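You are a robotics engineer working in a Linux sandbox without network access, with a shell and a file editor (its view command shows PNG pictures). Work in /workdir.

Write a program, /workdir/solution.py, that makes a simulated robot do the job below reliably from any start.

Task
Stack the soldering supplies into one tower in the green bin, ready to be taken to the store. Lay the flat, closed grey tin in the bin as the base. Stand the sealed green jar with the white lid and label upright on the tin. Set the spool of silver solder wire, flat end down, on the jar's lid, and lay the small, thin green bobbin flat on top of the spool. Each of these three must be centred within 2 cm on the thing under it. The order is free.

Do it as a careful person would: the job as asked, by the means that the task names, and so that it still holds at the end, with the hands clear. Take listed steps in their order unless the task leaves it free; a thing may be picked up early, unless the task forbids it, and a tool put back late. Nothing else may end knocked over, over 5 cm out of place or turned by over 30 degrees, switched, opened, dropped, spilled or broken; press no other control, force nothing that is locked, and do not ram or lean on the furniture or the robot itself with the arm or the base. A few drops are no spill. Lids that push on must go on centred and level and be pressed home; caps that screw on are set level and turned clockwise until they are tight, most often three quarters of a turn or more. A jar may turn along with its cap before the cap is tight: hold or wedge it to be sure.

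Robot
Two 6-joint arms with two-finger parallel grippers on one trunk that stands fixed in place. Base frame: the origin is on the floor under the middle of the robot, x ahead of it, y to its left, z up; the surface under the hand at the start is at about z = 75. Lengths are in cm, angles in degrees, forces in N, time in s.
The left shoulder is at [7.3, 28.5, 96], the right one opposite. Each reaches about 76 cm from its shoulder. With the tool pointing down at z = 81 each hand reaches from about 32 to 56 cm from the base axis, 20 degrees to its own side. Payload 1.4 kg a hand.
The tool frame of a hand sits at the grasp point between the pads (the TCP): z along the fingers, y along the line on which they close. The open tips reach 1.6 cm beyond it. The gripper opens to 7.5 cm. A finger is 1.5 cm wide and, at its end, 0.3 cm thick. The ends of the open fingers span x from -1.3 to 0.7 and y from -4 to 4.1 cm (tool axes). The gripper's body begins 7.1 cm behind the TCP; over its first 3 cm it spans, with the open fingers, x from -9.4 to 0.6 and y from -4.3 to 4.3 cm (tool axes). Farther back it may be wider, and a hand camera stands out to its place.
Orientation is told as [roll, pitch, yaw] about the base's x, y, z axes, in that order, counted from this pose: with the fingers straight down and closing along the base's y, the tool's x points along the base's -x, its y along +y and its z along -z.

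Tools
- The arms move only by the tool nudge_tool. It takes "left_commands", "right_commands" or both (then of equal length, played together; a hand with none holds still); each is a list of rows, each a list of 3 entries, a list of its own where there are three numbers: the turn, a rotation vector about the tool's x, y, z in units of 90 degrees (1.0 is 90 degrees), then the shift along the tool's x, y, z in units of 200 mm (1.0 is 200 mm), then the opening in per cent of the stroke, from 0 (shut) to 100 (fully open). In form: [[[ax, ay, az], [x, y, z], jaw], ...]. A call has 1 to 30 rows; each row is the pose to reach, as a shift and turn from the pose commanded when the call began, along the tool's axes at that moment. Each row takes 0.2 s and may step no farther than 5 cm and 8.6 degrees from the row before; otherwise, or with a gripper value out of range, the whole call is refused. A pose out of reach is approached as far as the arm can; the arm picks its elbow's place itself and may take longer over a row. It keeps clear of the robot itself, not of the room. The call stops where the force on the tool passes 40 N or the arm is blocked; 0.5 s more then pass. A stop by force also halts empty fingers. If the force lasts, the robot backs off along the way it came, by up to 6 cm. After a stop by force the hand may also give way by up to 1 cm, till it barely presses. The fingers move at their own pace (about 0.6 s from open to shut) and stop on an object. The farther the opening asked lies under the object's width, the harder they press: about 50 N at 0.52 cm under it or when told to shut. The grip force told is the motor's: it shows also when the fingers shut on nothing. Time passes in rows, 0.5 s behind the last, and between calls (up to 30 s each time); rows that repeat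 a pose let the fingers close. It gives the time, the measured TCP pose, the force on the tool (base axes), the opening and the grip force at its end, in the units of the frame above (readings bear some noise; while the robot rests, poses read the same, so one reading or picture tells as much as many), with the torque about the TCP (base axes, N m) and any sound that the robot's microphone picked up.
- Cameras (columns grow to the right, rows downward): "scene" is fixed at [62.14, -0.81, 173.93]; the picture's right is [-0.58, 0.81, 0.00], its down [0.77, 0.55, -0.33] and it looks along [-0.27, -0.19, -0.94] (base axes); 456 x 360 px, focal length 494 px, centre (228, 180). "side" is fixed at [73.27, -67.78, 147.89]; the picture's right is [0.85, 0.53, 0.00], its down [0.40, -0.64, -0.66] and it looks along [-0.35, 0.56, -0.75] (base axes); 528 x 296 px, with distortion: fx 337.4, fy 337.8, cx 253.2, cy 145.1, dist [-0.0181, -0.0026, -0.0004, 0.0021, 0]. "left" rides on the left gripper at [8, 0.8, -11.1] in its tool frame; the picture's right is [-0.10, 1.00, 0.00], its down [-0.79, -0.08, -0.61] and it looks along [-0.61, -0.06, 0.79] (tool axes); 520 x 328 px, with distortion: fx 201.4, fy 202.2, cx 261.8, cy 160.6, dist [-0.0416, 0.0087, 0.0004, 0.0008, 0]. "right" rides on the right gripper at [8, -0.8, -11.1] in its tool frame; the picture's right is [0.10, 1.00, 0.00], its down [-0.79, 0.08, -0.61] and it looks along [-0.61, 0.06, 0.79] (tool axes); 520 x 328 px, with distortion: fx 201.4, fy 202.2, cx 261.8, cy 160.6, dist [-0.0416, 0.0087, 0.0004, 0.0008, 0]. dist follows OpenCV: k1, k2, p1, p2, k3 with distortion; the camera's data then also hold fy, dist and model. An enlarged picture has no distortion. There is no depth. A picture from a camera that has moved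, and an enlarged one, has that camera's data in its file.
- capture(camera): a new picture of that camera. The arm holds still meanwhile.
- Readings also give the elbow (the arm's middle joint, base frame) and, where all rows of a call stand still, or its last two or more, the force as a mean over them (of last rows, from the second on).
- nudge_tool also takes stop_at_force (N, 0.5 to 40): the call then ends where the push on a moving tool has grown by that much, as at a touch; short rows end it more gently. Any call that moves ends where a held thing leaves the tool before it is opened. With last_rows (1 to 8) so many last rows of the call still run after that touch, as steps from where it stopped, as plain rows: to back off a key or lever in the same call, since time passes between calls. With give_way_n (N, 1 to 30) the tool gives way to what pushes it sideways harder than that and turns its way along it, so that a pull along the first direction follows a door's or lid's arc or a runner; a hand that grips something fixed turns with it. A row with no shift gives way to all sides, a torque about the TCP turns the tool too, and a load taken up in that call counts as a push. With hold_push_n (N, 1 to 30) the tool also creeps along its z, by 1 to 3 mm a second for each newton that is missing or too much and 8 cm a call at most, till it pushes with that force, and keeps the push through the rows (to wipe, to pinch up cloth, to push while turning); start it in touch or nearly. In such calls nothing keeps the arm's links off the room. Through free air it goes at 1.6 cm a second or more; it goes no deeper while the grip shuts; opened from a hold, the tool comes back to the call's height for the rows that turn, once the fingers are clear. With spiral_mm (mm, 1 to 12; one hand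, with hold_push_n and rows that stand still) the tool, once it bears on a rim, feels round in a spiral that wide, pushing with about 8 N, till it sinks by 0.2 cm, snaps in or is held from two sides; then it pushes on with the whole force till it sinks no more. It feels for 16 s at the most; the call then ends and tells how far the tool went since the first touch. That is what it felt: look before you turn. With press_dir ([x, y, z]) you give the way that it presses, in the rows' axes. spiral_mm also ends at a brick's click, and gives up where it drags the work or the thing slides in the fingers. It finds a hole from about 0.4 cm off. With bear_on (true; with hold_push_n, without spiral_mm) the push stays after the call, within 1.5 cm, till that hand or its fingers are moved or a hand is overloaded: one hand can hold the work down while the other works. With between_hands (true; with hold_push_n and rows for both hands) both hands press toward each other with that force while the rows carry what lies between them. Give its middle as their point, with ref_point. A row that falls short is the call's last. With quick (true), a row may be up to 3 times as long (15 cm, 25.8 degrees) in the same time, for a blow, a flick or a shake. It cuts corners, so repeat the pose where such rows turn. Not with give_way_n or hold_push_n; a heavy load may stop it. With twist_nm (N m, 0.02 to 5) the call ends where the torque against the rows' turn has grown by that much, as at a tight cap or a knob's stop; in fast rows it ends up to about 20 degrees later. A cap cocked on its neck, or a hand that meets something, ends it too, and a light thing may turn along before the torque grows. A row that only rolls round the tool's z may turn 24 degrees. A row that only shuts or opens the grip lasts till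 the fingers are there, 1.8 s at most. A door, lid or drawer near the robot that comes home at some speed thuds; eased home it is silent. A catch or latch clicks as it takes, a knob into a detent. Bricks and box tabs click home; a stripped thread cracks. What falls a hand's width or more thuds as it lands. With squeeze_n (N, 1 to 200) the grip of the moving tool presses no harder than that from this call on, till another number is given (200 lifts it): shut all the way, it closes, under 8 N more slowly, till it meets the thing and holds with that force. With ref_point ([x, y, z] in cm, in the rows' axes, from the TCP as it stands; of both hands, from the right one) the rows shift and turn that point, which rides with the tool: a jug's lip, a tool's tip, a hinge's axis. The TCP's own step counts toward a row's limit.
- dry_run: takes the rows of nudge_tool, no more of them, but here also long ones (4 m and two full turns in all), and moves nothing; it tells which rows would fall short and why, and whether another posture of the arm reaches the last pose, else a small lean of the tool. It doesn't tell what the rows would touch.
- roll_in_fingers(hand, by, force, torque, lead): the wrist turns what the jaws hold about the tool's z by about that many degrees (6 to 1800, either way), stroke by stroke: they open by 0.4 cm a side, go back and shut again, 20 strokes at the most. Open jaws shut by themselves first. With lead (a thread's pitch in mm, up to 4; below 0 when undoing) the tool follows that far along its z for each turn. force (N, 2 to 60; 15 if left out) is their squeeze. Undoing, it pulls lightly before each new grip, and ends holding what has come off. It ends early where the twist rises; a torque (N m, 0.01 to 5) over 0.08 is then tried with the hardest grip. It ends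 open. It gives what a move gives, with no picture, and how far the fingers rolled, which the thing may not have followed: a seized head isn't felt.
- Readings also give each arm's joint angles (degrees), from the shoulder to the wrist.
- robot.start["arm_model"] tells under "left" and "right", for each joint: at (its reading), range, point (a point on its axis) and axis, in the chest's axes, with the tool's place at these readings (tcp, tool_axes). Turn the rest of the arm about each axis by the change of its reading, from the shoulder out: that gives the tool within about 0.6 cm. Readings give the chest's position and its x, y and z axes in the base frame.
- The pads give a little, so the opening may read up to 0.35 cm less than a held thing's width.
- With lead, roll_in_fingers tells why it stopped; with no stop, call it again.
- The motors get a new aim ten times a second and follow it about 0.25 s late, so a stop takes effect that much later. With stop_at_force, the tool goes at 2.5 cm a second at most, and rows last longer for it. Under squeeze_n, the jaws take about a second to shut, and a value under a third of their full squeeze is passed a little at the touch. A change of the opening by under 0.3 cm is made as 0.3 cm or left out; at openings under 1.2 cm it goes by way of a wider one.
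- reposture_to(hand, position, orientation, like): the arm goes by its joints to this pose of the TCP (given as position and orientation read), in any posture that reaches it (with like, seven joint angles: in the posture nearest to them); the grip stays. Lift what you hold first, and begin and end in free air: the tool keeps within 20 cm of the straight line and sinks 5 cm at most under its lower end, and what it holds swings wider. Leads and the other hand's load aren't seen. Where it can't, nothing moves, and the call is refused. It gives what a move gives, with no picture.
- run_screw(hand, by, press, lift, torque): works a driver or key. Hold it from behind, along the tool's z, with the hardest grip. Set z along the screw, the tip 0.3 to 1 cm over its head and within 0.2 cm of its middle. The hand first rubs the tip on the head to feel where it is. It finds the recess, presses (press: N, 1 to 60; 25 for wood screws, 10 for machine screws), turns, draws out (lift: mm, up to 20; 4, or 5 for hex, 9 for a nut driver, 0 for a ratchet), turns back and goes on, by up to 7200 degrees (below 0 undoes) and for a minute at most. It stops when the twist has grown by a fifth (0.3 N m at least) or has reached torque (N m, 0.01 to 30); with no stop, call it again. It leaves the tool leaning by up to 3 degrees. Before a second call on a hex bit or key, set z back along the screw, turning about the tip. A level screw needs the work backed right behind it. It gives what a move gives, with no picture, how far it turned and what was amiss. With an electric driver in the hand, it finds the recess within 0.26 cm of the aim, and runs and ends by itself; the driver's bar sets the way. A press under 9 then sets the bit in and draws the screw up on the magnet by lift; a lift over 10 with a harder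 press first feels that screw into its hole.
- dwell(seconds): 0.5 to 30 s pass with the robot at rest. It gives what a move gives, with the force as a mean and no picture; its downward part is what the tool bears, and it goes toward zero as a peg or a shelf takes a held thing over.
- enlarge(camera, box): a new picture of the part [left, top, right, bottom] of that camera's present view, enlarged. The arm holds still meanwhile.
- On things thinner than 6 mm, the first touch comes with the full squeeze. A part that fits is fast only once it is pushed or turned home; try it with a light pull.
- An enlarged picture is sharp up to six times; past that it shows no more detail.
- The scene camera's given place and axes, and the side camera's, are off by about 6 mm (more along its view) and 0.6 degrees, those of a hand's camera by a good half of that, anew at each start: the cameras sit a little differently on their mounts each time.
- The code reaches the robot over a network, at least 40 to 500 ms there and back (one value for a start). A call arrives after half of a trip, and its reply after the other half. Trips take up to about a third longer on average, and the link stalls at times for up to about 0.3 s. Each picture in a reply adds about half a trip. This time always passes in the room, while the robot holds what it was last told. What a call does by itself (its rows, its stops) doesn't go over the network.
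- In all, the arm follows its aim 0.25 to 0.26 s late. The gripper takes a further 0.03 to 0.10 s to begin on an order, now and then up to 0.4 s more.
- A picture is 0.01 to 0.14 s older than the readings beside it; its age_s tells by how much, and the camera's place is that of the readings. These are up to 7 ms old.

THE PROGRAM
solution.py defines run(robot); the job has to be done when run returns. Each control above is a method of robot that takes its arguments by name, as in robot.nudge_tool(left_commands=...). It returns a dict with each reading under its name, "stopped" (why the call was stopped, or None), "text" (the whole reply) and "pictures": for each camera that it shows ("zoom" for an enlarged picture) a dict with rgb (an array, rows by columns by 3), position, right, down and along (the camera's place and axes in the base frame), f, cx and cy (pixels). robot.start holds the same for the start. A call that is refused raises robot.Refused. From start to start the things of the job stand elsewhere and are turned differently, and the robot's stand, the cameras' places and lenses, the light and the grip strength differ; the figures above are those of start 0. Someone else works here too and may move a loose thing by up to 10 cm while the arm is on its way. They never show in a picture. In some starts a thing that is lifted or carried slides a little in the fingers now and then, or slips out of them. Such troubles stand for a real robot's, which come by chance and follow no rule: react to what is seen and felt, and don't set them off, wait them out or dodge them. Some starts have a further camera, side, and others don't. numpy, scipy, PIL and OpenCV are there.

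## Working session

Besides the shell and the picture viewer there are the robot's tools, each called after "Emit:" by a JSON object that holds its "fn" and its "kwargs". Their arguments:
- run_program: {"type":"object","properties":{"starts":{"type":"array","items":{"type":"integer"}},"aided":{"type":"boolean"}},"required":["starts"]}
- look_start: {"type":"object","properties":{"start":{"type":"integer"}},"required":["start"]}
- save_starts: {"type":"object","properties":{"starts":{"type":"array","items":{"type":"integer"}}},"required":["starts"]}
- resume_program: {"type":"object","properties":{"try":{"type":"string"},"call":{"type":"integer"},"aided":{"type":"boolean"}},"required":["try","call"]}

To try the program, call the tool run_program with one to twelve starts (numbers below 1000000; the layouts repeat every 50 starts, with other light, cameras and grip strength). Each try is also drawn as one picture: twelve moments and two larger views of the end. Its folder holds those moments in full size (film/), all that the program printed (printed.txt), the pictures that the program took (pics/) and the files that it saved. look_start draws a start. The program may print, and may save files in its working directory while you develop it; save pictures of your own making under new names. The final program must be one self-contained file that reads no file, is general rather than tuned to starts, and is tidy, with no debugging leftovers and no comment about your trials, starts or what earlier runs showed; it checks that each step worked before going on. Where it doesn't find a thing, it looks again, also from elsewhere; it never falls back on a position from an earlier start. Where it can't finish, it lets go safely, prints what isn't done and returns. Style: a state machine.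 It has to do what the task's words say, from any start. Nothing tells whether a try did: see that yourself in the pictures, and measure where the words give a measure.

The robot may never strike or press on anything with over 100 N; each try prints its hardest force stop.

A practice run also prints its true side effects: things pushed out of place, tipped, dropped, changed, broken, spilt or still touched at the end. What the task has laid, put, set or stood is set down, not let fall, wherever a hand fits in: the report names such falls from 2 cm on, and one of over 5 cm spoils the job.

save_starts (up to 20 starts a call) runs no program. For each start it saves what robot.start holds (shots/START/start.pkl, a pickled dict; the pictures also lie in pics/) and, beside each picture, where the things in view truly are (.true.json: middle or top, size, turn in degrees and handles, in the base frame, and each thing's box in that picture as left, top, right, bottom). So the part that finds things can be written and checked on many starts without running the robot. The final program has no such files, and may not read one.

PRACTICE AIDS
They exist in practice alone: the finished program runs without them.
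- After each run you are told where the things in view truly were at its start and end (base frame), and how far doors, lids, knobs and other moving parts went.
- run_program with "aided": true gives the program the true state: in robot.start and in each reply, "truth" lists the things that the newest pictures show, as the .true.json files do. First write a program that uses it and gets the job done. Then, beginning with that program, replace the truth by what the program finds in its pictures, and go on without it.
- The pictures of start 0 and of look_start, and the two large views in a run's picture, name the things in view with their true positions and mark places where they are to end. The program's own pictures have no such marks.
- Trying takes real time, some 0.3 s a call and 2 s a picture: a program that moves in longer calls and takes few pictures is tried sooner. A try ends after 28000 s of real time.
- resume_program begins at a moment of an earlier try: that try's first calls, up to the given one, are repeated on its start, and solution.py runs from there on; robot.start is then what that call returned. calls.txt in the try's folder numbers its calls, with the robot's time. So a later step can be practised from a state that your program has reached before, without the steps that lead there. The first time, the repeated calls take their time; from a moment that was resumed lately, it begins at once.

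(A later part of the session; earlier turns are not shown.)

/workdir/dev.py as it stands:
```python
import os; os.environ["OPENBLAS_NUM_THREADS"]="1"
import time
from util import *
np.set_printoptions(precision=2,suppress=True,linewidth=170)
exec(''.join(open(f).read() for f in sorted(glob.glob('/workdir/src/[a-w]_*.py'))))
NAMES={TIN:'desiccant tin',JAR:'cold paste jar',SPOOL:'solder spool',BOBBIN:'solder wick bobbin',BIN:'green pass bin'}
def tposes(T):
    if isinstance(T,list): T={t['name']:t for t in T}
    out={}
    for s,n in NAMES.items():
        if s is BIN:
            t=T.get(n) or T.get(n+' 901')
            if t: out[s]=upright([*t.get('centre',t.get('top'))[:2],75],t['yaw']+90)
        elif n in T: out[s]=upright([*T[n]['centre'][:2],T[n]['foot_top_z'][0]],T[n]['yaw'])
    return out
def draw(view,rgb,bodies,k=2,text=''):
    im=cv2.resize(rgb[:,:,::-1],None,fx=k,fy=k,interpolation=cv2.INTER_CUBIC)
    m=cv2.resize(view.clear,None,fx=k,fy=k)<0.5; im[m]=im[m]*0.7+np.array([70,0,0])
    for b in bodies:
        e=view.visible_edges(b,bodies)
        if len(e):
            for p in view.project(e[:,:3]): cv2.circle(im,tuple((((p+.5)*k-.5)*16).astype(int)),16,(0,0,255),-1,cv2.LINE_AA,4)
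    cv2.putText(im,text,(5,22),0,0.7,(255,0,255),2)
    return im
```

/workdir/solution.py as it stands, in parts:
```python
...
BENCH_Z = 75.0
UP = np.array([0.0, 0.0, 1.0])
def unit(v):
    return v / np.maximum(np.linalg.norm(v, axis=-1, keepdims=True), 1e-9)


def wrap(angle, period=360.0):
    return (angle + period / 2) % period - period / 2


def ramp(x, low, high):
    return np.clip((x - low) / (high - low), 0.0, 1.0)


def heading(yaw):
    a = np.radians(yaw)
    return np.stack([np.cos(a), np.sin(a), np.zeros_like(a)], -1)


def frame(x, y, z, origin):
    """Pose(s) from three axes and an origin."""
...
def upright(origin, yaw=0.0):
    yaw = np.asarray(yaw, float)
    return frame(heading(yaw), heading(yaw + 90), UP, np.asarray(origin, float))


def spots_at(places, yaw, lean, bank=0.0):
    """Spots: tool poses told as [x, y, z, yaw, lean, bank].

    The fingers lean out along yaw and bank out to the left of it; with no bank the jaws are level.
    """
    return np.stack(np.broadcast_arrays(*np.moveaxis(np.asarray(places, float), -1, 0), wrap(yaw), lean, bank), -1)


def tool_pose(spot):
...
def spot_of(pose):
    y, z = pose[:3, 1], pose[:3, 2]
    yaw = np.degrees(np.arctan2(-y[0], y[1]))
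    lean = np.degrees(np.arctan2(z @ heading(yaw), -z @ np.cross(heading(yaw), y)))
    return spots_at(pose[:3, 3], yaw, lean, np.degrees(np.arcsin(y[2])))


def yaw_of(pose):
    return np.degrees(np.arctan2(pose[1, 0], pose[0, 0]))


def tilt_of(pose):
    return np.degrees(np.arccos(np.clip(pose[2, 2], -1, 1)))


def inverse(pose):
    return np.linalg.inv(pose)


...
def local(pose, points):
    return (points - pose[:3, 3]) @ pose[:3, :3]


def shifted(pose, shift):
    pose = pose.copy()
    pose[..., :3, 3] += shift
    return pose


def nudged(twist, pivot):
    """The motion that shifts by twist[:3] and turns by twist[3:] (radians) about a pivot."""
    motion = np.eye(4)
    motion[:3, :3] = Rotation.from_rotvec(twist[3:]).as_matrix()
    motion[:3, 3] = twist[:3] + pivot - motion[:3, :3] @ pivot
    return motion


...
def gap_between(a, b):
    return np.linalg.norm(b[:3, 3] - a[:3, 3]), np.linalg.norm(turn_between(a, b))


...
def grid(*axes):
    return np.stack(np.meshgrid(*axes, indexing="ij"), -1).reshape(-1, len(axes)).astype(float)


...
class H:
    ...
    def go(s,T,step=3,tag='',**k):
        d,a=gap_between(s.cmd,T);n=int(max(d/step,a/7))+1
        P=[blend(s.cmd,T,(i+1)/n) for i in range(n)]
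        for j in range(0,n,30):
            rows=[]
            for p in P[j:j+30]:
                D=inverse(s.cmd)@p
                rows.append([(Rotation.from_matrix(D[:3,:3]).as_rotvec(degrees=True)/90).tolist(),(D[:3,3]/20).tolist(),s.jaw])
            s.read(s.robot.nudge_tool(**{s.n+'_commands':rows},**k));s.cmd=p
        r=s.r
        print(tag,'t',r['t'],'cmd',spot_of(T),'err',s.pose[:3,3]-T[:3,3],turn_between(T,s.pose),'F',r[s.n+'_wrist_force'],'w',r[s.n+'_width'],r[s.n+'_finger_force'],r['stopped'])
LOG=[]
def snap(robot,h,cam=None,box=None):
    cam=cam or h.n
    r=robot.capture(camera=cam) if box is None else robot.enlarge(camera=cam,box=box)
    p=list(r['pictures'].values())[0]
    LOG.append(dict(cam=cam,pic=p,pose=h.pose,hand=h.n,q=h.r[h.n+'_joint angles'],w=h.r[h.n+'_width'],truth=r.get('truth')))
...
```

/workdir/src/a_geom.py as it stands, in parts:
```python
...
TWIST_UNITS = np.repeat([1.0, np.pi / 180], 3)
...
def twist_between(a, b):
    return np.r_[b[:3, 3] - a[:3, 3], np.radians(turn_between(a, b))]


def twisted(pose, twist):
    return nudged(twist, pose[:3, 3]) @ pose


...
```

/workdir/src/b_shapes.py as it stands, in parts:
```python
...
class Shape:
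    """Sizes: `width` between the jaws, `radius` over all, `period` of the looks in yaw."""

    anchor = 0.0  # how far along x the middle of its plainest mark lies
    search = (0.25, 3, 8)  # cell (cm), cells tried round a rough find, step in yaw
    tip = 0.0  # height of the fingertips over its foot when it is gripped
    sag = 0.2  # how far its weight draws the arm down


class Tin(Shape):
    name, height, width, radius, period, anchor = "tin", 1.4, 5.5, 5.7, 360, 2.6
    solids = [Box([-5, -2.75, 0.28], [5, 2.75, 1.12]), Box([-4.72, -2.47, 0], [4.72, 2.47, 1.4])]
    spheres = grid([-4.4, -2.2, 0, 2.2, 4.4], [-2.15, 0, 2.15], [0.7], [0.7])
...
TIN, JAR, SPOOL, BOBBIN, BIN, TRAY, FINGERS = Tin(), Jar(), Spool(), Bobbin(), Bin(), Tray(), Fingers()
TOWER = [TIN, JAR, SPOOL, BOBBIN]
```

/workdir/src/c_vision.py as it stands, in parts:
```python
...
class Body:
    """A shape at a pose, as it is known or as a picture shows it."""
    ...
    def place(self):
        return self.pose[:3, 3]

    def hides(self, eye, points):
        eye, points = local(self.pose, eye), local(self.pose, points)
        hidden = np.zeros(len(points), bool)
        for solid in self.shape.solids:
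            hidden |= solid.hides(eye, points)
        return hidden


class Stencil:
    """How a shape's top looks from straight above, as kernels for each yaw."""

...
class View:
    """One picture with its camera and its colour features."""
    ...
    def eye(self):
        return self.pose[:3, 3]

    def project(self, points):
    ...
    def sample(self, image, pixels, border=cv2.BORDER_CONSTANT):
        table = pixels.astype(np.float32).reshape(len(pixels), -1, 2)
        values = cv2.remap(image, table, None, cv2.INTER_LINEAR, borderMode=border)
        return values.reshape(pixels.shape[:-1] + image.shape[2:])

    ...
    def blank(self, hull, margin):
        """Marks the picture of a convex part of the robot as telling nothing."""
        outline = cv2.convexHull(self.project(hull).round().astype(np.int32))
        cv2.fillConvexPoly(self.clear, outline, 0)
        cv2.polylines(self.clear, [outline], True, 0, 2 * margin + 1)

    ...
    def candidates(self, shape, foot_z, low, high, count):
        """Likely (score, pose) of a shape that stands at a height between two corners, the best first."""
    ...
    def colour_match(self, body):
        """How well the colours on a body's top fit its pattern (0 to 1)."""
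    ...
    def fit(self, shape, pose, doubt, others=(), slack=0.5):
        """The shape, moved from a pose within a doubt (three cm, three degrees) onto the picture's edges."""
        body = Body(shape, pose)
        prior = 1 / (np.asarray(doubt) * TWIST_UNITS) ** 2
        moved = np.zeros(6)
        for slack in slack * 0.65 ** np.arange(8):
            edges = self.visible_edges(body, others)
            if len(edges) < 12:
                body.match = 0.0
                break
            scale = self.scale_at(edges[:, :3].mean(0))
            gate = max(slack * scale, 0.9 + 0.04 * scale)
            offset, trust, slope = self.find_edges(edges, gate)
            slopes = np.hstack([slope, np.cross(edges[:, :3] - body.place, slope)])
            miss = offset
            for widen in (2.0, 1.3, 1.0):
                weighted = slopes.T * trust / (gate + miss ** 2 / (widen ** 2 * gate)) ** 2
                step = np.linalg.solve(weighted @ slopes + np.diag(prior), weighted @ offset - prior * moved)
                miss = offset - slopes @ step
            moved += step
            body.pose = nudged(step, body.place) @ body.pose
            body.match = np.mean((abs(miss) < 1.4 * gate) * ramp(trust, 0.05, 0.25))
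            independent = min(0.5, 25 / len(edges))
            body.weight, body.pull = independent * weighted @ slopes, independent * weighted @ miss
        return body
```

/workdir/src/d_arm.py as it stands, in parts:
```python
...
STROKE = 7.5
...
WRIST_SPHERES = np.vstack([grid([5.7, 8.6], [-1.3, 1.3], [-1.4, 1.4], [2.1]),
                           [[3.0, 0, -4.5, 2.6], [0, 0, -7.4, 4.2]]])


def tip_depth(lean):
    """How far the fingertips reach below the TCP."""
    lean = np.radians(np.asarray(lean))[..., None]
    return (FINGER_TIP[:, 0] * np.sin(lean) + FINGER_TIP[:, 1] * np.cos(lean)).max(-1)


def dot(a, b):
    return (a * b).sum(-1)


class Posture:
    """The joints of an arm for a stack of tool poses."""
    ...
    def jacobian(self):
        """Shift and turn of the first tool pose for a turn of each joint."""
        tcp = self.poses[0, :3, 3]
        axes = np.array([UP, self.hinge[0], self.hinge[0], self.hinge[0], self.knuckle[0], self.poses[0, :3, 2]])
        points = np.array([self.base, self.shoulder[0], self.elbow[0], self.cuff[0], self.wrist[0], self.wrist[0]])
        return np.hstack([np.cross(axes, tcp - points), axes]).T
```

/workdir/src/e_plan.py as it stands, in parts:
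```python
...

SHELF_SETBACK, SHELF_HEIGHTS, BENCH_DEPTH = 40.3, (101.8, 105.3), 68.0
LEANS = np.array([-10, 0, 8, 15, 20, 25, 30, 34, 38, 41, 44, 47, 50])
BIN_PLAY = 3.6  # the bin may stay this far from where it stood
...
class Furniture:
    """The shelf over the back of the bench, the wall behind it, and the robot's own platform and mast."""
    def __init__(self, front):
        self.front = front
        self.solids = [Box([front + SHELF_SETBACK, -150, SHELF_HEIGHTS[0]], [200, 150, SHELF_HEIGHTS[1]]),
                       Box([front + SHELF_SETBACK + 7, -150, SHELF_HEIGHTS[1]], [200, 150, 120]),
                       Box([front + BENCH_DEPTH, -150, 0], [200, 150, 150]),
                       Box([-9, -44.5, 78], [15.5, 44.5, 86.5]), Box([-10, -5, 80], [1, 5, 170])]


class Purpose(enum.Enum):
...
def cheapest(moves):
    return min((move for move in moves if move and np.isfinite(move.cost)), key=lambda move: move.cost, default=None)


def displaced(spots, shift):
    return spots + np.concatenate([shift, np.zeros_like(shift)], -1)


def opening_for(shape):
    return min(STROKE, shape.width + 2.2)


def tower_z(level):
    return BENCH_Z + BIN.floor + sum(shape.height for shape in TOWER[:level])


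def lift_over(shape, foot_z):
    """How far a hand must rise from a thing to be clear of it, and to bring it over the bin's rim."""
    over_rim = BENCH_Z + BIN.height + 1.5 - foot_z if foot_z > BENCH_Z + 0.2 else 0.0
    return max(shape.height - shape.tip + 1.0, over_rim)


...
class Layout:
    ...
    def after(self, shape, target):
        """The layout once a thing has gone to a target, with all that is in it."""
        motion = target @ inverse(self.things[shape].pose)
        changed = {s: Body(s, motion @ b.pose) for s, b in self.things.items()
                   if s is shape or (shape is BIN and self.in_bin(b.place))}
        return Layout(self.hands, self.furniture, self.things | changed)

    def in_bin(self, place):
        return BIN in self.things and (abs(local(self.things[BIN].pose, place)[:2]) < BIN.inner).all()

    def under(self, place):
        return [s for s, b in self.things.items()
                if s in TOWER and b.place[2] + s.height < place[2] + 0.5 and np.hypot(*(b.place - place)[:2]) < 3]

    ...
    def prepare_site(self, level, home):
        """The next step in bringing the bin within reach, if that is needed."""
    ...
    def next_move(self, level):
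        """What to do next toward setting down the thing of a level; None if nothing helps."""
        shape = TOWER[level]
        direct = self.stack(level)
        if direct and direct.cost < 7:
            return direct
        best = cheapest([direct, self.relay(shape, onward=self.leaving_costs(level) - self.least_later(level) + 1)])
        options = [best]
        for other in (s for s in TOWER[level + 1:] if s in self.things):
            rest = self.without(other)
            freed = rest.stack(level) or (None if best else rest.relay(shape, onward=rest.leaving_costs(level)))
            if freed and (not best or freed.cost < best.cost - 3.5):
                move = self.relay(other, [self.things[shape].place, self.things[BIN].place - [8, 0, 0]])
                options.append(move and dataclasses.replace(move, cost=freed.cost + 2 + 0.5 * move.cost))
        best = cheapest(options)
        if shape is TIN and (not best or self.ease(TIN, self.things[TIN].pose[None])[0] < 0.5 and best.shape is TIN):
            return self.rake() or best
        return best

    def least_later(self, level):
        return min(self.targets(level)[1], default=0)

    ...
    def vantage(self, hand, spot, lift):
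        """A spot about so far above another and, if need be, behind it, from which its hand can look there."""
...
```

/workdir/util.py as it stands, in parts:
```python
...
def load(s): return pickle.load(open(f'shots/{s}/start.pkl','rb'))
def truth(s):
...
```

```bash
cd /workdir && cat > src/f_hand.py <<'EOF'


# ---------------------------------------------------------------------------
# Driving a hand
# ---------------------------------------------------------------------------

TOOL_AT_ZERO = np.diag([-1.0, 1.0, -1.0])
MOST_ROWS, MOST_TURN = 30, 6.5
SQUEEZE = 40.0


class Trouble(Exception):
    """A step did not go as it should have."""


class Hand:
    """One arm. `read` is the tool's pose by the motors, `aim` the commanded one, `pose` where it truly is."""

    def __init__(self, robot, name):
        self.robot, self.name = robot, name
        self.side = 1 if name == "left" else -1
        chest = np.array(robot.start["chest position"])
        self.base = chest + np.array(robot.start["arm_model"][name]["point"][0]) * [1, 1, 0]
        self.bias = np.zeros(9)  # errors of the six joints' readings, and a shift of the whole arm
        self.mount = None  # the camera's pose on the tool
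        self.checked_at = None  # the pose read when a picture last confirmed the bias
        self.load, self.grip = None, None  # what it holds, and that thing's pose in the tool's frame
        self.parked = False
        self.take_readings(robot.start)
        self.aim, self.jaw = self.read, STROKE

    def take_readings(self, reply):
        self.read = np.eye(4)
        turn = Rotation.from_euler("xyz", reply[f"{self.name}_orientation"], degrees=True)
        self.read[:3] = np.column_stack([turn.as_matrix() @ TOOL_AT_ZERO, reply[f"{self.name}_position"]])
        self.opening = reply[f"{self.name}_width"]

    def bearing(self, places):
        way = places - self.base
        return np.degrees(np.arctan2(way[..., 1], way[..., 0]))

    def spheres(self):
        centres, radii = Posture(self.base, self.pose[None]).spheres(self.side, self.opening)
        return centres[0], radii

    # -- where it truly is ----------------------------------------------------

    def effect_of_bias(self, pose):
        return np.hstack([Posture(self.base, pose[None]).jacobian(), np.eye(6, 3)])

    @property
    def pose(self):
        return twisted(self.read, self.effect_of_bias(self.read) @ self.bias)

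    def reading_for(self, pose):
        read = pose
        for _ in range(3):
            read = twisted(pose, -self.effect_of_bias(read) @ self.bias)
        return read

    @property
    def doubt(self):
        """How far off `pose` may be, in cm and in degrees."""
        if self.checked_at is None:
            return 0.6, 4.0
        way, turn = gap_between(self.checked_at, self.read)
        return min(0.15 + 0.01 * way + 0.006 * turn, 0.6), min(0.4 + 0.02 * way + 0.02 * turn, 2.0)

    def correct(self, twist):
        """Explains an error seen in the pose by the likeliest change of the bias."""
        effect = self.effect_of_bias(self.read)
        spread = effect * np.r_[np.radians([0.6, 0.6, 1.0, 2.0, 2.0, 2.0]), 0.8, 0.8, 0.8] ** 2
        self.bias += spread.T @ np.linalg.solve(spread @ effect.T, twist)
        self.checked_at = self.read

    # -- moving ---------------------------------------------------------------

    def play(self, aims, **options):
        """Commands the poses, one a row."""
        for first in range(0, len(aims), MOST_ROWS):
            some = aims[first:first + MOST_ROWS]
            steps = inverse(self.aim) @ np.array(some)
            turns = Rotation.from_matrix(steps[:, :3, :3]).as_rotvec(degrees=True)
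            rows = [[(turn / 90).tolist(), (step[:3, 3] / 20).tolist(), 100 * self.jaw / STROKE]
                    for turn, step in zip(turns, steps)]
            reply = self.robot.nudge_tool(**{f"{self.name}_commands": rows}, **options)
            self.take_readings(reply)
            self.aim = self.read if reply["stopped"] else some[-1]
            if reply["stopped"]:
                raise Trouble(f"the {self.name} arm stopped: {reply['stopped']}")

    def follow(self, spots, pace, hold_lead=1.0):
        """Goes through the spots at so many cm a row.

        The soft joints trail their command. The lead that the command has now is kept in the given part, which
        is right for a move that goes on the same way; for the rest it gives way to what the load needs.
        """
        corners = np.vstack([spot_of(self.pose), spots])
        legs = np.diff(corners, axis=0)
        rows = np.maximum(np.linalg.norm(legs[:, :3], axis=1) / pace, np.linalg.norm(legs[:, 3:], axis=1) / MOST_TURN)
        marks = np.r_[0, np.cumsum(np.ceil(rows + 1e-6))]
        times = np.unique(np.r_[0.3, np.arange(1, marks[-1] + 1), marks[-1] - 0.3])
        path = tool_pose(np.column_stack([np.interp(times, marks, column) for column in corners.T]))
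        lead = twist_between(self.read, self.aim)
        change = (1 - hold_lead) * (np.r_[0, 0, self.load.sag if self.load else 0, 0, 0, 0] - lead)
        self.parked = False
        self.play([twisted(self.reading_for(pose), lead + change * time / marks[-1]) for pose, time in zip(path, times)])

    def shift(self, shift, pace=1.0):
        self.follow(displaced(spot_of(self.pose), shift), pace)

    def set_jaws(self, opening):
        self.jaw = opening
        self.play([self.aim], squeeze_n=SQUEEZE)

    # -- its camera -----------------------------------------------------------

    def view(self, tint):
        """A new picture, placed in the tool's frame."""
        view = View(self.robot.capture(camera=self.name)["pictures"][self.name], tint)
        view.pose = inverse(self.read) @ view.pose if self.mount is None else self.mount
        if self.mount is None:
            fingers = view.fit(FINGERS, np.eye(4), (0.6, 0.6, 0.6, 0.35, 0.35, 0.35))
            if fingers.match > 0.7:
                view.pose = self.mount = inverse(fingers.pose) @ view.pose
        for side in (-1, 1):
            view.blank((FINGER_HULL + [0, self.opening / 2, 0]) * [1, side, 1], 2)
        view.blank(PALM_HULL, 4)
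        return view
EOF
python3 - <<'EOF'
s=open('/workdir/src/d_arm.py').read()
s=s.replace('''

def tip_depth''','''
# Corners that enclose a finger (y counted from its pad) and the gripper's body.
FINGER_HULL = np.array([[0.65, 0, 1.6], [-0.6, 0, 1.6], [0.65, 0.3, 1.6], [0.62, 2.4, -5.2], [0.62, 2.4, -6.4],
                        [0.62, 0, -6.4], [-6.0, 0, -4.5], [-7.6, 0, -6.4], [-2.4, 0, -0.2]])
PALM_HULL = grid([-9.4, 0.6], [-6.2, 6.2], [-10, -5.6])


def tip_depth''').replace("[0, 0, -7.4, 4.2]]])\n\n#","[0, 0, -7.4, 4.2]]])\n#")
open('/workdir/src/d_arm.py','w').write(s)
EOF
cat > src/g_bench.py <<'EOF'


# ---------------------------------------------------------------------------
# Keeping track of the things
# ---------------------------------------------------------------------------

SEARCH_AREA = np.array([[15.0, -55.0], [88.0, 70.0]])
STRAY = 12.0  # how far from its known place a thing is looked for at once


def front_edge_votes(view, xs):
    """How much of a line at each x looks like the bench's front edge, where its warm white meets the floor's grey."""
    points = grid(xs, np.arange(-60, 60), [BENCH_Z]).reshape(len(xs), -1, 3)
    usable, warmth = 1.0, 0.0
    for side in (-1, 1):
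        pixels = view.project(points + [0.6 * side, 0, 0])
        usable = usable * view.sample(view.clear * view.features["pale"], pixels)
        warmth = warmth + side * np.log(view.sample(view.rgb, pixels) + 0.05) @ [1, 0, -1]
    return np.convolve(((usable > 0.9) * ramp(warmth, 0.02, 0.07)).sum(1), np.ones(3) / 3, "same")


class Bench(Layout):
    """The layout as far as the pictures have shown it."""

    edge_xs = np.arange(12.0, 36, 0.25)

    def __init__(self, hands):
        super().__init__(hands, Furniture(PLATFORM_FRONT), {})
        self.edge_votes = np.zeros(len(self.edge_xs))

    def note_front_edge(self, view):
        self.edge_votes += front_edge_votes(view, self.edge_xs)
        if self.edge_votes.max() > np.median(self.edge_votes) + 8:
            self.furniture = Furniture(self.edge_xs[self.edge_votes.argmax()])

    def rest_height(self, shape, place):
        """The height at which a thing seen at about this place must be standing."""
        heights = [BENCH_Z + (BIN.floor if shape in TOWER and self.in_bin(place) else 0.0)]
        heights += [self.things[s].place[2] + s.height for s in self.under(place + UP) if s is not shape]
        return max(heights) if shape in TOWER else BENCH_Z

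    def search(self, view, shape, foot_z, area, doubt, others):
        """The most convincing sight of a shape in an area, or None."""
        best, least = None, 0.33
        for score, pose in view.candidates(shape, foot_z, *area, 3):
            body = view.fit(shape, pose, doubt, others, 1.6 * shape.search[0])
            merit = body.match * view.colour_match(body) * np.sqrt(score) * ramp(body.shown, 0.1, 0.6)
            taken = any(other.shape is not shape and other.shape in TOWER and shape in TOWER and other.match > 0.6
                        and other.hides(view.eye, view.eye + 3 * (body.middle - view.eye)[None])[0] for other in others)
            if body.match > 0.62 and merit > least and not taken:
                best, least = body, merit
        return best

    def sight(self, view, camera_doubt, pivot, seek, extra):
        """The things as this picture shows them: each looked for where it is known to be, then round about."""
        shift, turn = camera_doubt
        seen = {}
        for shape, known in self.things.items():
            off = np.hypot(shift, np.radians(turn) * np.linalg.norm(known.place - pivot))
            aside = np.hypot(off, known.doubt)
            doubt = (aside, aside, off, turn, turn, turn + 30 * known.doubt / shape.radius)
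            seen[shape] = view.fit(shape, known.pose, doubt, [*self.things.values(), *extra], min(1.3 * aside, 1.5))
        for shape in [BIN, TRAY, *TOWER]:
            body, known = seen.get(shape), self.things.get(shape)
            if (body and body.match > 0.72) or not (shape in seek or (body and body.shown > 0.4)):
                continue
            others = [b if b.match > 0.6 else self.things[s] for s, b in seen.items()] + list(extra)
            doubt = (0.5, 0.5, max(shift, 0.3 * turn), turn, turn, 8)
            area = known.place[:2] + [[-STRAY], [STRAY]] if known else SEARCH_AREA
            found = self.search(view, shape, known.place[2] if known else BENCH_Z, area, doubt, others)
            if found and (not body or found.match > body.match):
                seen[shape] = found
        return seen

    def observe(self, view, camera_doubt, pivot, seek=(), extra=()):
        """Brings the known places up to date from a picture.

        Returns how each thing looked, and the twist about the pivot by which the camera's pose was off.
        """
        seen = self.sight(view, camera_doubt, pivot, seek, extra)
        bodies = [body for body in seen.values() if body.confirmed]
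        twist, changes, doubts = self.reconcile(bodies, camera_doubt, pivot)
        for body, change, doubt in sorted(zip(bodies, changes, doubts), key=lambda row: (row[0].shape is not BIN, row[0].place[2])):
            place, shape = body.place + change[:3], body.shape
            pose = upright([*place[:2], self.rest_height(shape, place)], yaw_of(twisted(body.pose, change)))
            if shape in self.things:
                pose = upright(pose[:3, 3], yaw_of(self.things[shape].pose) - shape.turn_to(pose, self.things[shape].pose))
                self.things = self.after(shape, pose).things
            self.things[shape] = Body(shape, pose, doubt)
        return seen, twist

    def reconcile(self, bodies, camera_doubt, pivot):
        """Shares out the differences between seen and known poses among the camera and the things.

        All things stand upright at known heights; one that seems far from its place is taken to have moved.
        """
        count = len(bodies)
        expected, spread = np.zeros((count + 1, 6)), np.zeros((count + 1, 6))
        spread[0] = np.repeat(camera_doubt, 3) * TWIST_UNITS
        links = np.zeros((count, 6, count + 1, 6))
        for i, body in enumerate(bodies, 1):
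            shape, place = body.shape, body.place
            known = self.things.get(shape) or Body(shape, upright([*place[:2], BENCH_Z], yaw_of(body.pose)), 10.0)
            expected[i] = [*(known.place - place), *np.cross(body.pose[:3, 2], UP)[:2],
                           np.radians(shape.turn_to(body.pose, known.pose))]
            spread[i] = [known.doubt, known.doubt, 0.05, 0.005, 0.005, known.doubt / shape.radius]
            links[i - 1, :, i], links[i - 1, :, 0] = np.eye(6), -np.eye(6)
            links[i - 1, :3, 0, 3:] = np.cross(np.eye(3), place - pivot)
        links = links.reshape(count, 6, -1) if count else []
        variance, belief = spread ** 2, np.ones(count)
        for _ in range(5):
            weight, pull = np.diag(1 / variance.ravel()), (expected / variance).ravel()
            for body, link, share in zip(bodies, links, belief):
                weight += share * link.T @ body.weight @ link
                pull += share * link.T @ body.pull
            covariance = np.linalg.inv(weight)
            solution = (covariance @ pull).reshape(-1, 6)
            misses = [link @ solution.ravel() for link in links]
            belief = [1 / (1 + miss @ body.weight @ miss / 8) for body, miss in zip(bodies, misses)]
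            variance[1:] = spread[1:] ** 2 + (solution - expected)[1:] ** 2 * [0.5, 0.5, 0, 0, 0, 0.5]
        doubts = np.sqrt(np.diag(covariance).reshape(-1, 6)[1:, :2].mean(1))
        return solution[0], solution[1:], np.clip(doubts + 0.05, 0.15, 1.2)
EOF
python3 - <<'EOF'
s=open('/workdir/src/c_vision.py').read()
s=s.replace('''        return self.pose[:3, 3]

    def hides(self, eye, points):
        eye,''','''        return self.pose[:3, 3]

    @property
    def middle(self):
        return self.place + self.pose[:3, 2] * self.shape.height / 2

    @property
    def confirmed(self):
        return self.match > 0.55 and self.shown * self.match > 0.17

    def hides(self, eye, points):
        eye,''')
s=s.replace('body.pose = nudged(step, body.place) @ body.pose','body.pose = twisted(body.pose, step)')
open('/workdir/src/c_vision.py','w').write(s)
s=open('/workdir/src/b_shapes.py').read()
s=s.replace('''    sag = 0.2  # how far its weight draws the arm down
''','''    sag = 0.2  # how far its weight draws the arm down

    def turn_to(self, pose, other):
        """The least turn in yaw that makes it look at one pose as it does at the other."""
        return wrap(yaw_of(other) - yaw_of(pose), self.period) if self.period else 0.0
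''')
open('/workdir/src/b_shapes.py','w').write(s)
s=open('/workdir/src/e_plan.py').read()
s=s.replace("SHELF_SETBACK, SHELF_HEIGHTS, BENCH_DEPTH = 40.3, (101.8, 105.3), 68.0","SHELF_SETBACK, SHELF_HEIGHTS, BENCH_DEPTH, PLATFORM_FRONT = 40.3, (101.8, 105.3), 68.0, 15.5")
s=s.replace("[15.5, 44.5, 86.5]","[PLATFORM_FRONT, 44.5, 86.5]")
s=s.replace("Body(s, motion @ b.pose) for","Body(s, motion @ b.pose, b.doubt) for")
s=s.replace("self.least_later(level) + 1)","self.least_later(level) + 2.5)")
open('/workdir/src/e_plan.py','w').write(s)
EOF
cat > src/h_job.py <<'EOF'


# ---------------------------------------------------------------------------
# The job, as a state machine
# ---------------------------------------------------------------------------

OFF_CENTRE = 1.3  # a thing farther off the middle of the one under it is set down again
FIXED_CAMERA_DOUBT = (0.7, 0.6)
SWEEP = [(45, 25), (62, 20), (32, 12), (50, -5), (42, 42), (60, 40)]  # places to look at, y toward a hand's own side
MOST_STEPS, MOST_TROUBLES = 220, 16


class State(enum.Enum):
    SURVEY = enum.auto()
    CHOOSE = enum.auto()
    APPROACH = enum.auto()
    GRASP = enum.auto()
    CARRY = enum.auto()
    SET_DOWN = enum.auto()
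    RAKE = enum.auto()
    SLIDE = enum.auto()
    CHECK = enum.auto()
    INSPECT = enum.auto()
    RECOVER = enum.auto()
    FINISH = enum.auto()


class Job:
    """Each state is the method of its name, which returns the next state."""

    def __init__(self, robot):
        self.robot = robot
        self.hands = [Hand(robot, "left"), Hand(robot, "right")]
        self.bench = Bench(self.hands)
        self.fixed_cameras = [name for name in ("scene", "side") if name in robot.start["pictures"]]
        self.tints = {}
        self.move = None
        self.bin_way = np.zeros(3)  # how far the robot has slid the bin
        self.troubles = 0

    def run(self):
        state = State.SURVEY
        for _ in range(MOST_STEPS):
            if state is State.FINISH or self.troubles > MOST_TROUBLES:
                break
            try:
                state = getattr(self, state.name.lower())()
            except (Trouble, self.robot.Refused) as trouble:
                print(f"{state.name}: {trouble}")
                self.troubles += 1
                state = State.RECOVER
        self.finish()

    # -- what is known --------------------------------------------------------

    @property
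    def things(self):
        return self.bench.things

    def missing(self):
        return [shape for shape in [BIN, *TOWER] if shape not in self.things]

    def height(self):
        """How many things stand properly in the tower."""
        for level, shape in enumerate(TOWER):
            if shape not in self.things or not self.bench.in_bin(self.things[shape].place):
                return level
            place = self.things[shape].place
            off = np.hypot(*(place - self.things[TOWER[level - 1]].place)[:2]) if level else 0.0
            if abs(place[2] - tower_z(level)) > 0.2 or off > OFF_CENTRE:
                return level
        return len(TOWER)

    def strayed(self, move, way, turn):
        """Whether a move's thing is no longer where the move was planned for."""
        pose = self.things[move.shape].pose
        turned = move.shape in (TIN, BIN) and abs(move.shape.turn_to(pose, move.origin)) > turn
        return turned or gap_between(pose, move.origin)[0] > way

    # -- looking --------------------------------------------------------------

    def blank_arms(self, view, hands):
        corners = unit(grid([-1, 0, 1], [-1, 0, 1], [-1, 0, 1]))
        for hand in hands:
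            for centre, radius in zip(*hand.spheres()):
                if radius > 0.6 and local(view.pose, centre)[2] > radius:
                    view.blank(centre + radius * corners, 1)

    def look_from_above(self):
        seen = []
        for camera in self.fixed_cameras:
            view = View(self.robot.capture(camera=camera)["pictures"][camera])
            self.blank_arms(view, self.hands)
            self.bench.note_front_edge(view)
            seen += self.bench.observe(view, FIXED_CAMERA_DOUBT, view.eye, [BIN, TRAY, *TOWER])[0].values()
        return seen

    def look(self, hand, seek=()):
        """Takes a picture with a hand's camera, and learns from it where the hand, its load and the things are."""
        view = hand.view(self.tints.get(hand))
        self.tints[hand] = view.tint
        held = []
        if hand.load:
            held = [view.fit(hand.load, hand.grip, (0.6, 0.15, 0.6, 1.5, 8, 1.5), slack=0.6)]
            if held[0].confirmed:
                hand.grip = held[0].pose
            held[0].pose = hand.pose @ hand.grip
        view.pose = hand.pose @ view.pose
        self.blank_arms(view, [other for other in self.hands if other is not hand])
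        seen, twist = self.bench.observe(view, hand.doubt, hand.pose[:3, 3], seek, held)
        if any(body.confirmed for body in seen.values()):
            hand.correct(twist)
        return [shape for shape, body in seen.items() if body.confirmed]

    def look_over(self, hand, place):
        """Looks from high up at the bench round a place."""
        bearing = hand.bearing(place)
        reach = np.clip(np.hypot(*(place - hand.base)[:2]) - 12, 27, 46)
        self.use(hand)
        self.go(hand, self.bench.vantage(hand, spots_at(hand.base + reach * heading(bearing) - 8 * UP, bearing, 12), 4))
        return self.look(hand, [BIN, TRAY, *TOWER])

    def look_for(self, hand, shape):
        """Makes sure of a thing from where the hand is, else from above; what is not to be seen is forgotten."""
        if shape not in self.look(hand, [shape]) and shape not in self.look_over(hand, self.things[shape].place):
            del self.things[shape]
            raise Trouble(f"the {shape.name} is not where it was expected")

    # -- moving ---------------------------------------------------------------

    def go(self, hand, spot):
        route = self.bench.route(hand, spot)
        if route is None:
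            raise Trouble(f"no clear way for the {hand.name} hand")
        hand.follow(route, 2.0 if hand.load else 3.0, hold_lead=0.0)

    def park(self, hand):
        if not hand.parked:
            self.go(hand, spots_at([26, 50 * hand.side, 95], 35 * hand.side, 5))
            hand.parked = True

    def use(self, hand):
        for other in self.hands:
            if other is not hand:
                self.park(other)

    def lower(self, hand, spot, heights):
        """Comes down over a spot in stages, each of which makes up for what the last fell short."""
        for height in heights:
            hand.follow(displaced(spot, height * UP), 0.9)

    def let_go(self, hand, shape):
        hand.set_jaws(opening_for(shape))
        hand.load = None
        hand.shift((lift_over(shape, BENCH_Z) + 1.5) * UP)

    # -- states ---------------------------------------------------------------

    def survey(self):
        """Finds the bin and the things, and each hand's errors against them."""
        for hand in sorted(self.hands, key=lambda hand: -hand.side * hand.pose[1, 3]):
            self.park(hand)
        self.look_from_above()
        for hand in self.hands:
            if hand.checked_at is None:
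                places = [body.place for shape, body in self.things.items() if shape is not TRAY]
                self.look_over(hand, np.mean(places or [[50, 0, BENCH_Z]], axis=0))
        for hand, (x, y) in itertools.product(self.hands[::-1], SWEEP):
            if self.missing() or hand.checked_at is None or hand.mount is None:
                self.look_over(hand, np.array([x, y * hand.side, BENCH_Z]))
        return State.CHOOSE

    def choose(self):
        """Plans the next move."""
        level = self.height()
        if BIN in self.missing():
            return State.FINISH
        self.move = None
        if level < len(TOWER) and TOWER[level] in self.things:
            home = self.things[BIN].place - self.bin_way
            self.move = self.bench.prepare_site(level, home) or self.bench.next_move(level)
        if not self.move and np.linalg.norm(self.bin_way) > BIN_PLAY:
            self.move = cheapest(self.bench.slide(short * unit(self.bin_way) - self.bin_way) for short in (0, 1, 2.2))
        if not self.move:
            return State.INSPECT
        print(f"{self.move.hand.name} hand, {self.move.shape.name}: {self.move.purpose.value}")
        return State.APPROACH

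    def approach(self):
        """Brings the hand over the thing and checks that it is still there."""
        move, hand = self.move, self.move.hand
        self.use(hand)
        hand.jaw = opening_for(move.shape)
        self.go(hand, self.bench.vantage(hand, move.take, lift_over(move.shape, move.origin[2, 3]) + 3))
        self.look_for(hand, move.shape)
        if self.strayed(move, 0.8, 6):
            return State.CHOOSE
        return {Purpose.RAKE: State.RAKE, Purpose.SLIDE: State.SLIDE}.get(move.purpose, State.GRASP)

    def reach(self, lift):
        """Comes down to the move's first spot with one more look on the way; False if the thing has moved."""
        move, hand = self.move, self.move.hand

        def spot():
            pose = self.things[move.shape].pose
            if move.shape not in (TIN, BIN):
                pose = upright(pose[:3, 3], yaw_of(move.origin))
            return spot_of(pose @ inverse(move.origin) @ tool_pose(move.take))

        self.go(hand, displaced(spot(), (lift + 1.0) * UP))
        self.lower(hand, spot(), [lift - 0.3])
        if move.shape not in self.look(hand, [move.shape]):
            raise Trouble(f"the {move.shape.name} is not under the hand")
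        if self.strayed(move, 1.4, 10):
            return False
        if move.purpose is Purpose.RAKE:
            hand.set_jaws(0.0)
        self.lower(hand, spot(), [lift - 0.7, 0.6, 0.0])
        return True

    def grasp(self):
        """Takes the thing and lifts it."""
        hand, shape = self.move.hand, self.move.shape
        lift = lift_over(shape, self.move.origin[2, 3])
        if not self.reach(lift):
            return State.CHOOSE
        hand.set_jaws(0.0)
        if abs(hand.opening - shape.width + 0.1) > 0.5:
            raise Trouble(f"the jaws shut to {hand.opening:.1f} cm, which is not the {shape.name}'s width")
        pose = self.things.pop(shape).pose
        yaw = yaw_of(pose) + (wrap(spot_of(hand.pose)[3] - yaw_of(pose), 180) if shape is TIN else 0)
        hand.load, hand.grip = shape, inverse(hand.pose) @ upright(pose[:3, 3], yaw)
        hand.grip[1, 3] = 0.0
        hand.shift((max(lift if self.bench.in_bin(pose[:3, 3]) else 0, 2.5) + 1.5 + shape.sag) * UP)
        return State.CARRY

    def leaving_spot(self):
        """Where to leave the load, by the latest news of the tower."""
        move = self.move
        if move.purpose is Purpose.STACK:
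            targets = self.bench.targets(TOWER.index(move.shape))[0]
            move.target = min(targets, key=lambda pose: np.dot(gap_between(pose, move.target), [1, 0.1]), default=move.target)
        spot = self.bench.leaving_spot(move)
        if spot is None:
            raise Trouble(f"no room to set the {move.shape.name} down")
        return spot

    def carry(self):
        """Brings the load over its target."""
        move, hand = self.move, self.move.hand
        self.go(hand, self.bench.vantage(hand, self.leaving_spot(), 4.5 + move.shape.tip))
        self.look(hand)
        return State.SET_DOWN

    def set_down(self):
        """Lowers the load till it is borne, and lets go."""
        move, hand, shape = self.move, self.move.hand, self.move.shape
        lift = lift_over(TIN, move.target[2, 3])
        self.go(hand, displaced(self.leaving_spot(), (lift + 0.5) * UP))
        self.lower(hand, self.leaving_spot(), [lift - 1.0])
        self.look(hand)
        spot = self.leaving_spot()
        self.lower(hand, spot, [lift - 1.4, 1.5, 0.6] if lift > 3 else [0.8])
        aim = shifted(hand.aim, spot[:3] - hand.pose[:3, 3])
        for depth in (0.55, 0.9, 1.3, 1.8):
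            hand.play([twisted(hand.aim, part * twist_between(hand.aim, shifted(aim, -depth * UP))) for part in (0.3, 0.6, 0.8, 1)])
            above = hand.pose[2, 3] - spot[2]
            if above + depth > 0.4:
                break
        if abs(above) > 0.9:
            raise Trouble(f"the {shape.name} came to rest {above:+.1f} cm from the height expected")
        pose = hand.pose @ hand.grip
        self.things[shape] = Body(shape, upright([*pose[:2, 3], move.target[2, 3]], yaw_of(pose)), 0.4)
        self.let_go(hand, shape)
        return State.CHECK

    def rake(self):
        """Pushes the tin with the shut fingers."""
        move, hand = self.move, self.move.hand
        if not self.reach(lift_over(TIN, BENCH_Z)):
            return State.CHOOSE
        way = (move.leave - move.take)[:3]
        hand.shift(way + 0.6 * unit(way), 0.6)
        self.things[TIN] = Body(TIN, move.target, 1.5)
        hand.shift(4 * UP)
        return State.CHECK

    def slide(self):
        """Slides the bin, with whatever is in it, by its wall."""
        move, hand = self.move, self.move.hand
        if not self.reach(lift_over(BIN, BENCH_Z)):
            return State.CHOOSE
        hand.set_jaws(0.0)
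        if not 0.15 < hand.opening < BIN.width + 0.5:
            raise Trouble("the jaws did not shut on the bin's wall")
        start, way = spot_of(hand.pose), (move.leave - move.take)[:3]
        try:
            for shift in (1.5 * unit(way), 0.7 * way, way):
                hand.follow(displaced(start, shift), 0.4)
        finally:
            done = (hand.pose[:3, 3] - start[:3]) * [1, 1, 0]
            self.bin_way += done
            self.bench.things = self.bench.after(BIN, shifted(self.things[BIN].pose, done)).things
            self.things[BIN].doubt = 0.8
        self.let_go(hand, BIN)
        return State.CHECK

    def check(self):
        """Backs off and sees where the thing has come to lie."""
        move, hand = self.move, self.move.hand
        hand.jaw = STROKE
        spot = spots_at(move.leave[:3], move.leave[3], min(move.leave[4], 30), 0.7 * move.leave[5])
        self.go(hand, self.bench.vantage(hand, spot, lift_over(move.shape, move.target[2, 3]) + 4))
        self.look_for(hand, move.shape)
        return State.CHOOSE

    def inspect(self):
        """With both hands clear, looks whether all is still as it was left."""
        height = self.height()
        for hand in self.hands:
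            self.park(hand)
        self.look_from_above()
        return State.FINISH if self.height() == height else State.CHOOSE

    def recover(self):
        """Gets the hands clear after a mishap, and goes on with a load that is still held."""
        for hand in self.hands:
            hand.take_readings(self.robot.dwell(seconds=1.0))
            if hand.load and abs(hand.opening - hand.load.width) < 1.3:
                hand.shift(3 * UP)
                return State.CARRY
            if not hand.parked:
                hand.load = None
                hand.set_jaws(min(hand.opening + 2, STROKE))
                if hand.pose[2, 3] < BENCH_Z + 15:
                    hand.shift(4 * UP)
                hand.jaw = STROKE
        return State.SURVEY

    def finish(self):
        height = self.height()
        for shape in TOWER[height:]:
            print(f"Not done: the {shape.name} is not in its place in the tower.")
        if height == len(TOWER):
            print("The tower stands in the bin.")


def run(robot):
    Job(robot).run()
EOF
cat > src/x_debug.py <<'EOF'


import pickle, time, traceback
np.set_printoptions(precision=2, suppress=True, linewidth=200)
_NAMES={TIN:'desiccant tin',JAR:'cold paste jar',SPOOL:'solder spool',BOBBIN:'solder wick bobbin',BIN:'green pass bin'}
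class _Rob:
    def __init__(s,r): s.r=r;s.start=r.start;s.Refused=r.Refused;s.n=0;s.log=[('start',{},r.start)];s.last=r.start;s.t=0
    def __getattr__(s,k):
        def f(**kw):
            s.n+=1;out=getattr(s.r,k)(**kw);s.log.append((k,kw,out));s.last=out;s.t=out.get('t',s.t)
            if k=='nudge_tool' and (out['stopped'] or any(w in out['text'] for w in ('short','reach','command'))): print('   TEXT',out['text'][:600].replace('\n',' / '))
            return out
        return f
def _wrap(cls,name,post):
    f=getattr(cls,name)
    def g(self,*a,**k):
        out=f(self,*a,**k);post(self,out,*a,**k);return out
    setattr(cls,name,g)
_OBS=[]
def _obs(self,out,view,doubt,pivot,seek=(),extra=()):
    seen,tw=out;T={t['name']:t for t in _R.last.get('truth') or []};o=[]
    for s,b in seen.items():
        if b.shown>0.05:
            t=T.get(_NAMES.get(s));e=''
            if t and s in self.things: e=' e%+.1f,%+.1f'%tuple(self.things[s].place[:2]-t.get('centre',t.get('top'))[:2])
            o.append('%s%s m%.2f s%.1f%s'%(s.name[:3],'' if b.confirmed else '?',b.match,b.shown,e))
    for b in extra:
        t=T.get(_NAMES.get(b.shape));p=nudged(tw,pivot)@b.pose
        o.append('HELD m%.2f tilt%.0f'%(b.match,tilt_of(p))+(' e%+.1f,%+.1f,%+.1f'%tuple(Body(b.shape,p).middle-t['centre']-[0,0,.15*(b.shape is JAR)])+' tt%s'%t.get('tilt') if t else ''))
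    print('  #%d look'%_R.n,tw[:3].round(1),np.degrees(tw[3:]).round(1),' | '.join(o))
    _OBS.append((_R.n,view.pose.copy(),np.packbits(view.clear>.5),[(b.shape.name,b.pose,b.confirmed) for b in [*seen.values(),*extra]]))
_wrap(Bench,'observe',_obs)
def _fol(self,out,spots,pace,**k):
    g=np.atleast_2d(spots);e=twist_between(tool_pose(g[-1]),self.pose);l=twist_between(self.read,self.aim)
    print('  #%d %s to(%d)'%(_R.n,self.name[0],len(g)),g[-1].round(1),'err',e[:3].round(1),'%.1f'%np.degrees(np.linalg.norm(e[3:])),'lead',l[:3].round(1),np.degrees(l[3:]).round(1))
_wrap(Hand,'follow',_fol)
_wrap(Hand,'set_jaws',lambda s,o,w:print('  #%d jaws %.1f -> %.2f F%s z%.2f'%(_R.n,w,s.opening,_R.last[s.name+'_finger_force'],s.pose[2,3])))
def _st(name):
    def p(self,out):
        x=''
        if name=='survey': x=' front %.1f '%self.bench.furniture.front+' '.join('%s%s'%(s.name[:3],b.place.round(1)) for s,b in self.things.items())+' mounts '+str([None if h.mount is None else h.mount[:3,3].round(2).tolist() for h in self.hands])
        if name=='choose' and self.move: x=' cost %.1f take %s leave %s'%(self.move.cost,self.move.take.round(0),self.move.leave.round(0))
        if name in('check','inspect'): x=' '.join(' %s%s'%(s.name[:3],b.place.round(1)) for s,b in self.things.items() if s in TOWER and (b.place[2]>75.1 or s is getattr(self.move,'shape',0)))
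        if x or out in (State.CHOOSE,): print('[%s -> %s] t=%.0f cpu=%.0f%s'%(name,out.name,_R.t,time.process_time(),x))
    _wrap(Job,name,p)
for _s in State:
    if _s is not State.FINISH: _st(_s.name.lower())
def run(robot):
    global _R
    _R=_Rob(robot)
    try: Job(_R).run()
    finally:
        if not getattr(robot,'replay',False): pickle.dump((_R.log,_OBS),open('log.pkl','wb'))
EOF
cat > build.sh <<'EOF'
#!/bin/sh
cd /workdir
if [ "$1" = final ]; then cat src/[a-w]_*.py > solution.py; else cat src/[a-w]_*.py src/x_debug.py $1 > solution.py; fi
python3 -c "import ast;ast.parse(open('solution.py').read())" && wc -l solution.py
EOF
chmod +x build.sh; ./build.sh
cat > t_obs.py <<'EOF'
from dev import *
class R: pass
bad=0;errs=[];t0=time.time()
for s in range(50):
    r=R();r.start=load(s);r.capture=lambda camera:r.start
    j=Job(r);j.look_from_above();P=tposes(truth(s));P[TRAY]=upright(P[BIN][:3,3]+[-5,35,0])
    e={k.name:round(float(np.linalg.norm(j.things[k].place-P[k][:3,3])),1) if k in j.things else None for k in P}
    w={k:v for k,v in e.items() if v is None or v>2.5};errs+=[v for v in e.values() if v]
    if w: print(s,j.bench.furniture.front,w)
print(np.percentile(errs,[50,90]),time.time()-t0)
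EOF
python3 t_obs.py
```

```text
1838 solution.py
1 25.0 {'tin': 2.8, 'jar': 2.9, 'spool': None, 'tray': 4.6}
3 25.75 {'bin': None, 'tray': 3.3}
4 24.75 {'tray': 3.5}
5 25.25 {'tray': 4.2}
12 20.5 {'tray': None}
13 28.75 {'tray': 3.3}
14 25.0 {'tray': None}
15 25.0 {'tray': None}
18 19.25 {'tray': None}
25 20.75 {'tray': 4.0}
26 24.75 {'spool': None, 'tray': 2.6}
28 20.0 {'spool': None}
29 25.25 {'tray': None}
30 25.75 {'tray': None}
32 25.25 {'tray': None}
37 29.75 {'spool': 2.9, 'bin': None, 'tray': 5.3}
39 29.75 {'tray': 3.3}
44 25.5 {'tray': None}
46 25.25 {'tin': None, 'tray': None}
47 24.0 {'tray': 3.0}
49 24.25 {'jar': None}
[0.9 1.9] 43.16392636299133
```

Emit:
{"fn": "run_program", "kwargs": {"starts": [0], "aided": true}}

```text
start 0: the program ran to its end; ended at 112 s after 67 calls; force stops 0; side effects: desiccant is still touched; picture: runs/009_start0/film.png
truly, at the start (base frame, cm): desiccant tin middle [54.1, -37.1, 75.7], turned -114.0 degrees; green pass bin 901 top [55.0, -13.5, 75.4], turned -86.0 degrees; cold paste jar middle [37.0, -15.5, 78.0], turned -30.0 degrees; solder spool middle [33.8, 8.4, 77.0], turned -107.0 degrees; solder wick bobbin middle [49.1, -27.4, 75.4], turned -14.0 degrees; lid middle [37.0, -15.5, 80.6], turned -30.0 degrees; small transformer middle [50.3, 18.1, 77.7], turned -88.0 degrees; black antistatic tray middle [50.0, 21.5, 76.2], turned -83.0 degrees; green pass bin middle [55.0, -13.5, 78.0], turned -86.0 degrees; small transformer middle [49.8, 25.0, 77.7], turned -79.0 degrees
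truly, at the end (base frame, cm): desiccant tin middle [53.1, -36.9, 98.1], turned -115.0 degrees; green pass bin 901 top [55.0, -13.5, 75.4], turned -86.0 degrees; cold paste jar middle [37.0, -15.5, 78.0], turned -30.0 degrees; solder spool middle [33.8, 8.4, 77.0], turned -107.0 degrees; solder wick bobbin middle [49.1, -27.4, 75.4], turned -14.0 degrees; crystals box middle [81.0, -35.0, 108.5], turned -90.0 degrees; green pass bin middle [55.0, -13.5, 78.0], turned -86.0 degrees; lid middle [37.0, -15.5, 80.6], turned -30.0 degrees; small transformer middle [49.8, 25.0, 77.7], turned -79.0 degrees; black antistatic tray middle [50.0, 21.5, 76.2], turned -83.0 degrees; small transformer middle [50.3, 18.1, 77.7], turned -88.0 degrees
 34.6] / left_wrist_force: [-3.0, -2.6, -1.6] / left_moment: [0.01, -0.01, 0.04] / left_width: 7.49 / left_finger_force: 0.1 / left_joint angles: [-45.6, 7.3, 0.0, 102.6, 61.6, 88.5, -10.8] / left_elbow: [9.69, 33.78, 122.18] / right_position: [53.2, -37.18, 98.76] / right_orientation: [-5.4, -20.3, 67.6] / right_wrist_force: [-7.6, 1.4, -6.2] / right_moment: [-0.03, -0.32, 0.02] / right_width: 5.41 / right_finger_force: 38.0 / right_joint angles: [-10.2, 45.5, 0.0, 38.4, 86.1, 71.5, -75.2] / right_elbow: [26.48, -33.71, 114.51] / right hand out of r
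  #61 r to(1) [ 53.6 -37.6 101.5  64.9  20.3  -2.2] err [ 0.  -0.  -2.9] 0.2 lead [ 0.1 -0.1 23.4] [0.5 3.4 0.6]
CARRY: no room to set the tin down
   TEXT t: 107.7 / left_position: [26.49, 51.5, 95.07] / left_orientation: [0.2, -8.6, 34.6] / left_wrist_force: [-2.6, -2.9, -1.5] / left_moment: [0.01, -0.02, -0.01] / left_width: 7.49 / left_finger_force: 0.1 / left_joint angles: [-45.6, 7.3, 0.0, 102.6, 61.6, 88.5, -10.8] / left_elbow: [9.69, 33.78, 122.18] / right_position: [53.25, -37.05, 99.31] / right_orientation: [-6.3, -20.5, 68.1] / right_wrist_force: [13.5, -3.0, 4.1] / right_moment: [-0.05, -0.2, 0.0] / right_width: 5.41 / right_finger_force: 38.0 / right_joint angles: [-10.0, 44.9, 0.0, 38.3, 86.0, 71.4, -75.2] / right_elbow: [26.29, -33.6, 114.69] / right hand out of re
  #64 r to(1) [ 53.7 -37.7 101.7  64.9  20.5  -2.5] err [ 0.   0.1 -2.5] 0.7 lead [ 0.1 -0.3 25.8] [0.6 4.3 0.4]
CARRY: no room to set the tin down
   TEXT t: 112.1 / left_position: [26.49, 51.5, 95.07] / left_orientation: [0.2, -8.6, 34.6] / left_wrist_force: [-1.9, -3.1, -1.1] / left_moment: [0.0, 0.0, 0.06] / left_width: 7.49 / left_finger_force: 0.0 / left_joint angles: [-45.6, 7.3, 0.0, 102.6, 61.6, 88.5, -10.8] / left_elbow: [9.69, 33.78, 122.18] / right_position: [53.21, -37.08, 99.44] / right_orientation: [-6.4, -20.5, 68.1] / right_wrist_force: [-2.3, 0.4, -3.2] / right_moment: [-0.03, -0.29, 0.02] / right_width: 5.41 / right_finger_force: 38.3 / right_joint angles: [-10.0, 44.7, 0.0, 38.2, 86.1, 71.4, -75.2] / right_elbow: [26.29, -33.61, 114.8] / right hand out of reac
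  #67 r to(1) [ 53.6 -37.6 102.2  65.   20.6  -3. ] err [ 0.  -0.  -2.9] 0.3 lead [ 0.1 -0.2 28.7] [0.6 4.3 0.4]
CARRY: no room to set the tin down
Not done: the tin is not in its place in the tower.
Not done: the jar is not in its place in the tower.
Not done: the spool is not in its place in the tower.
Not done: the bobbin is not in its place in the tower.
```

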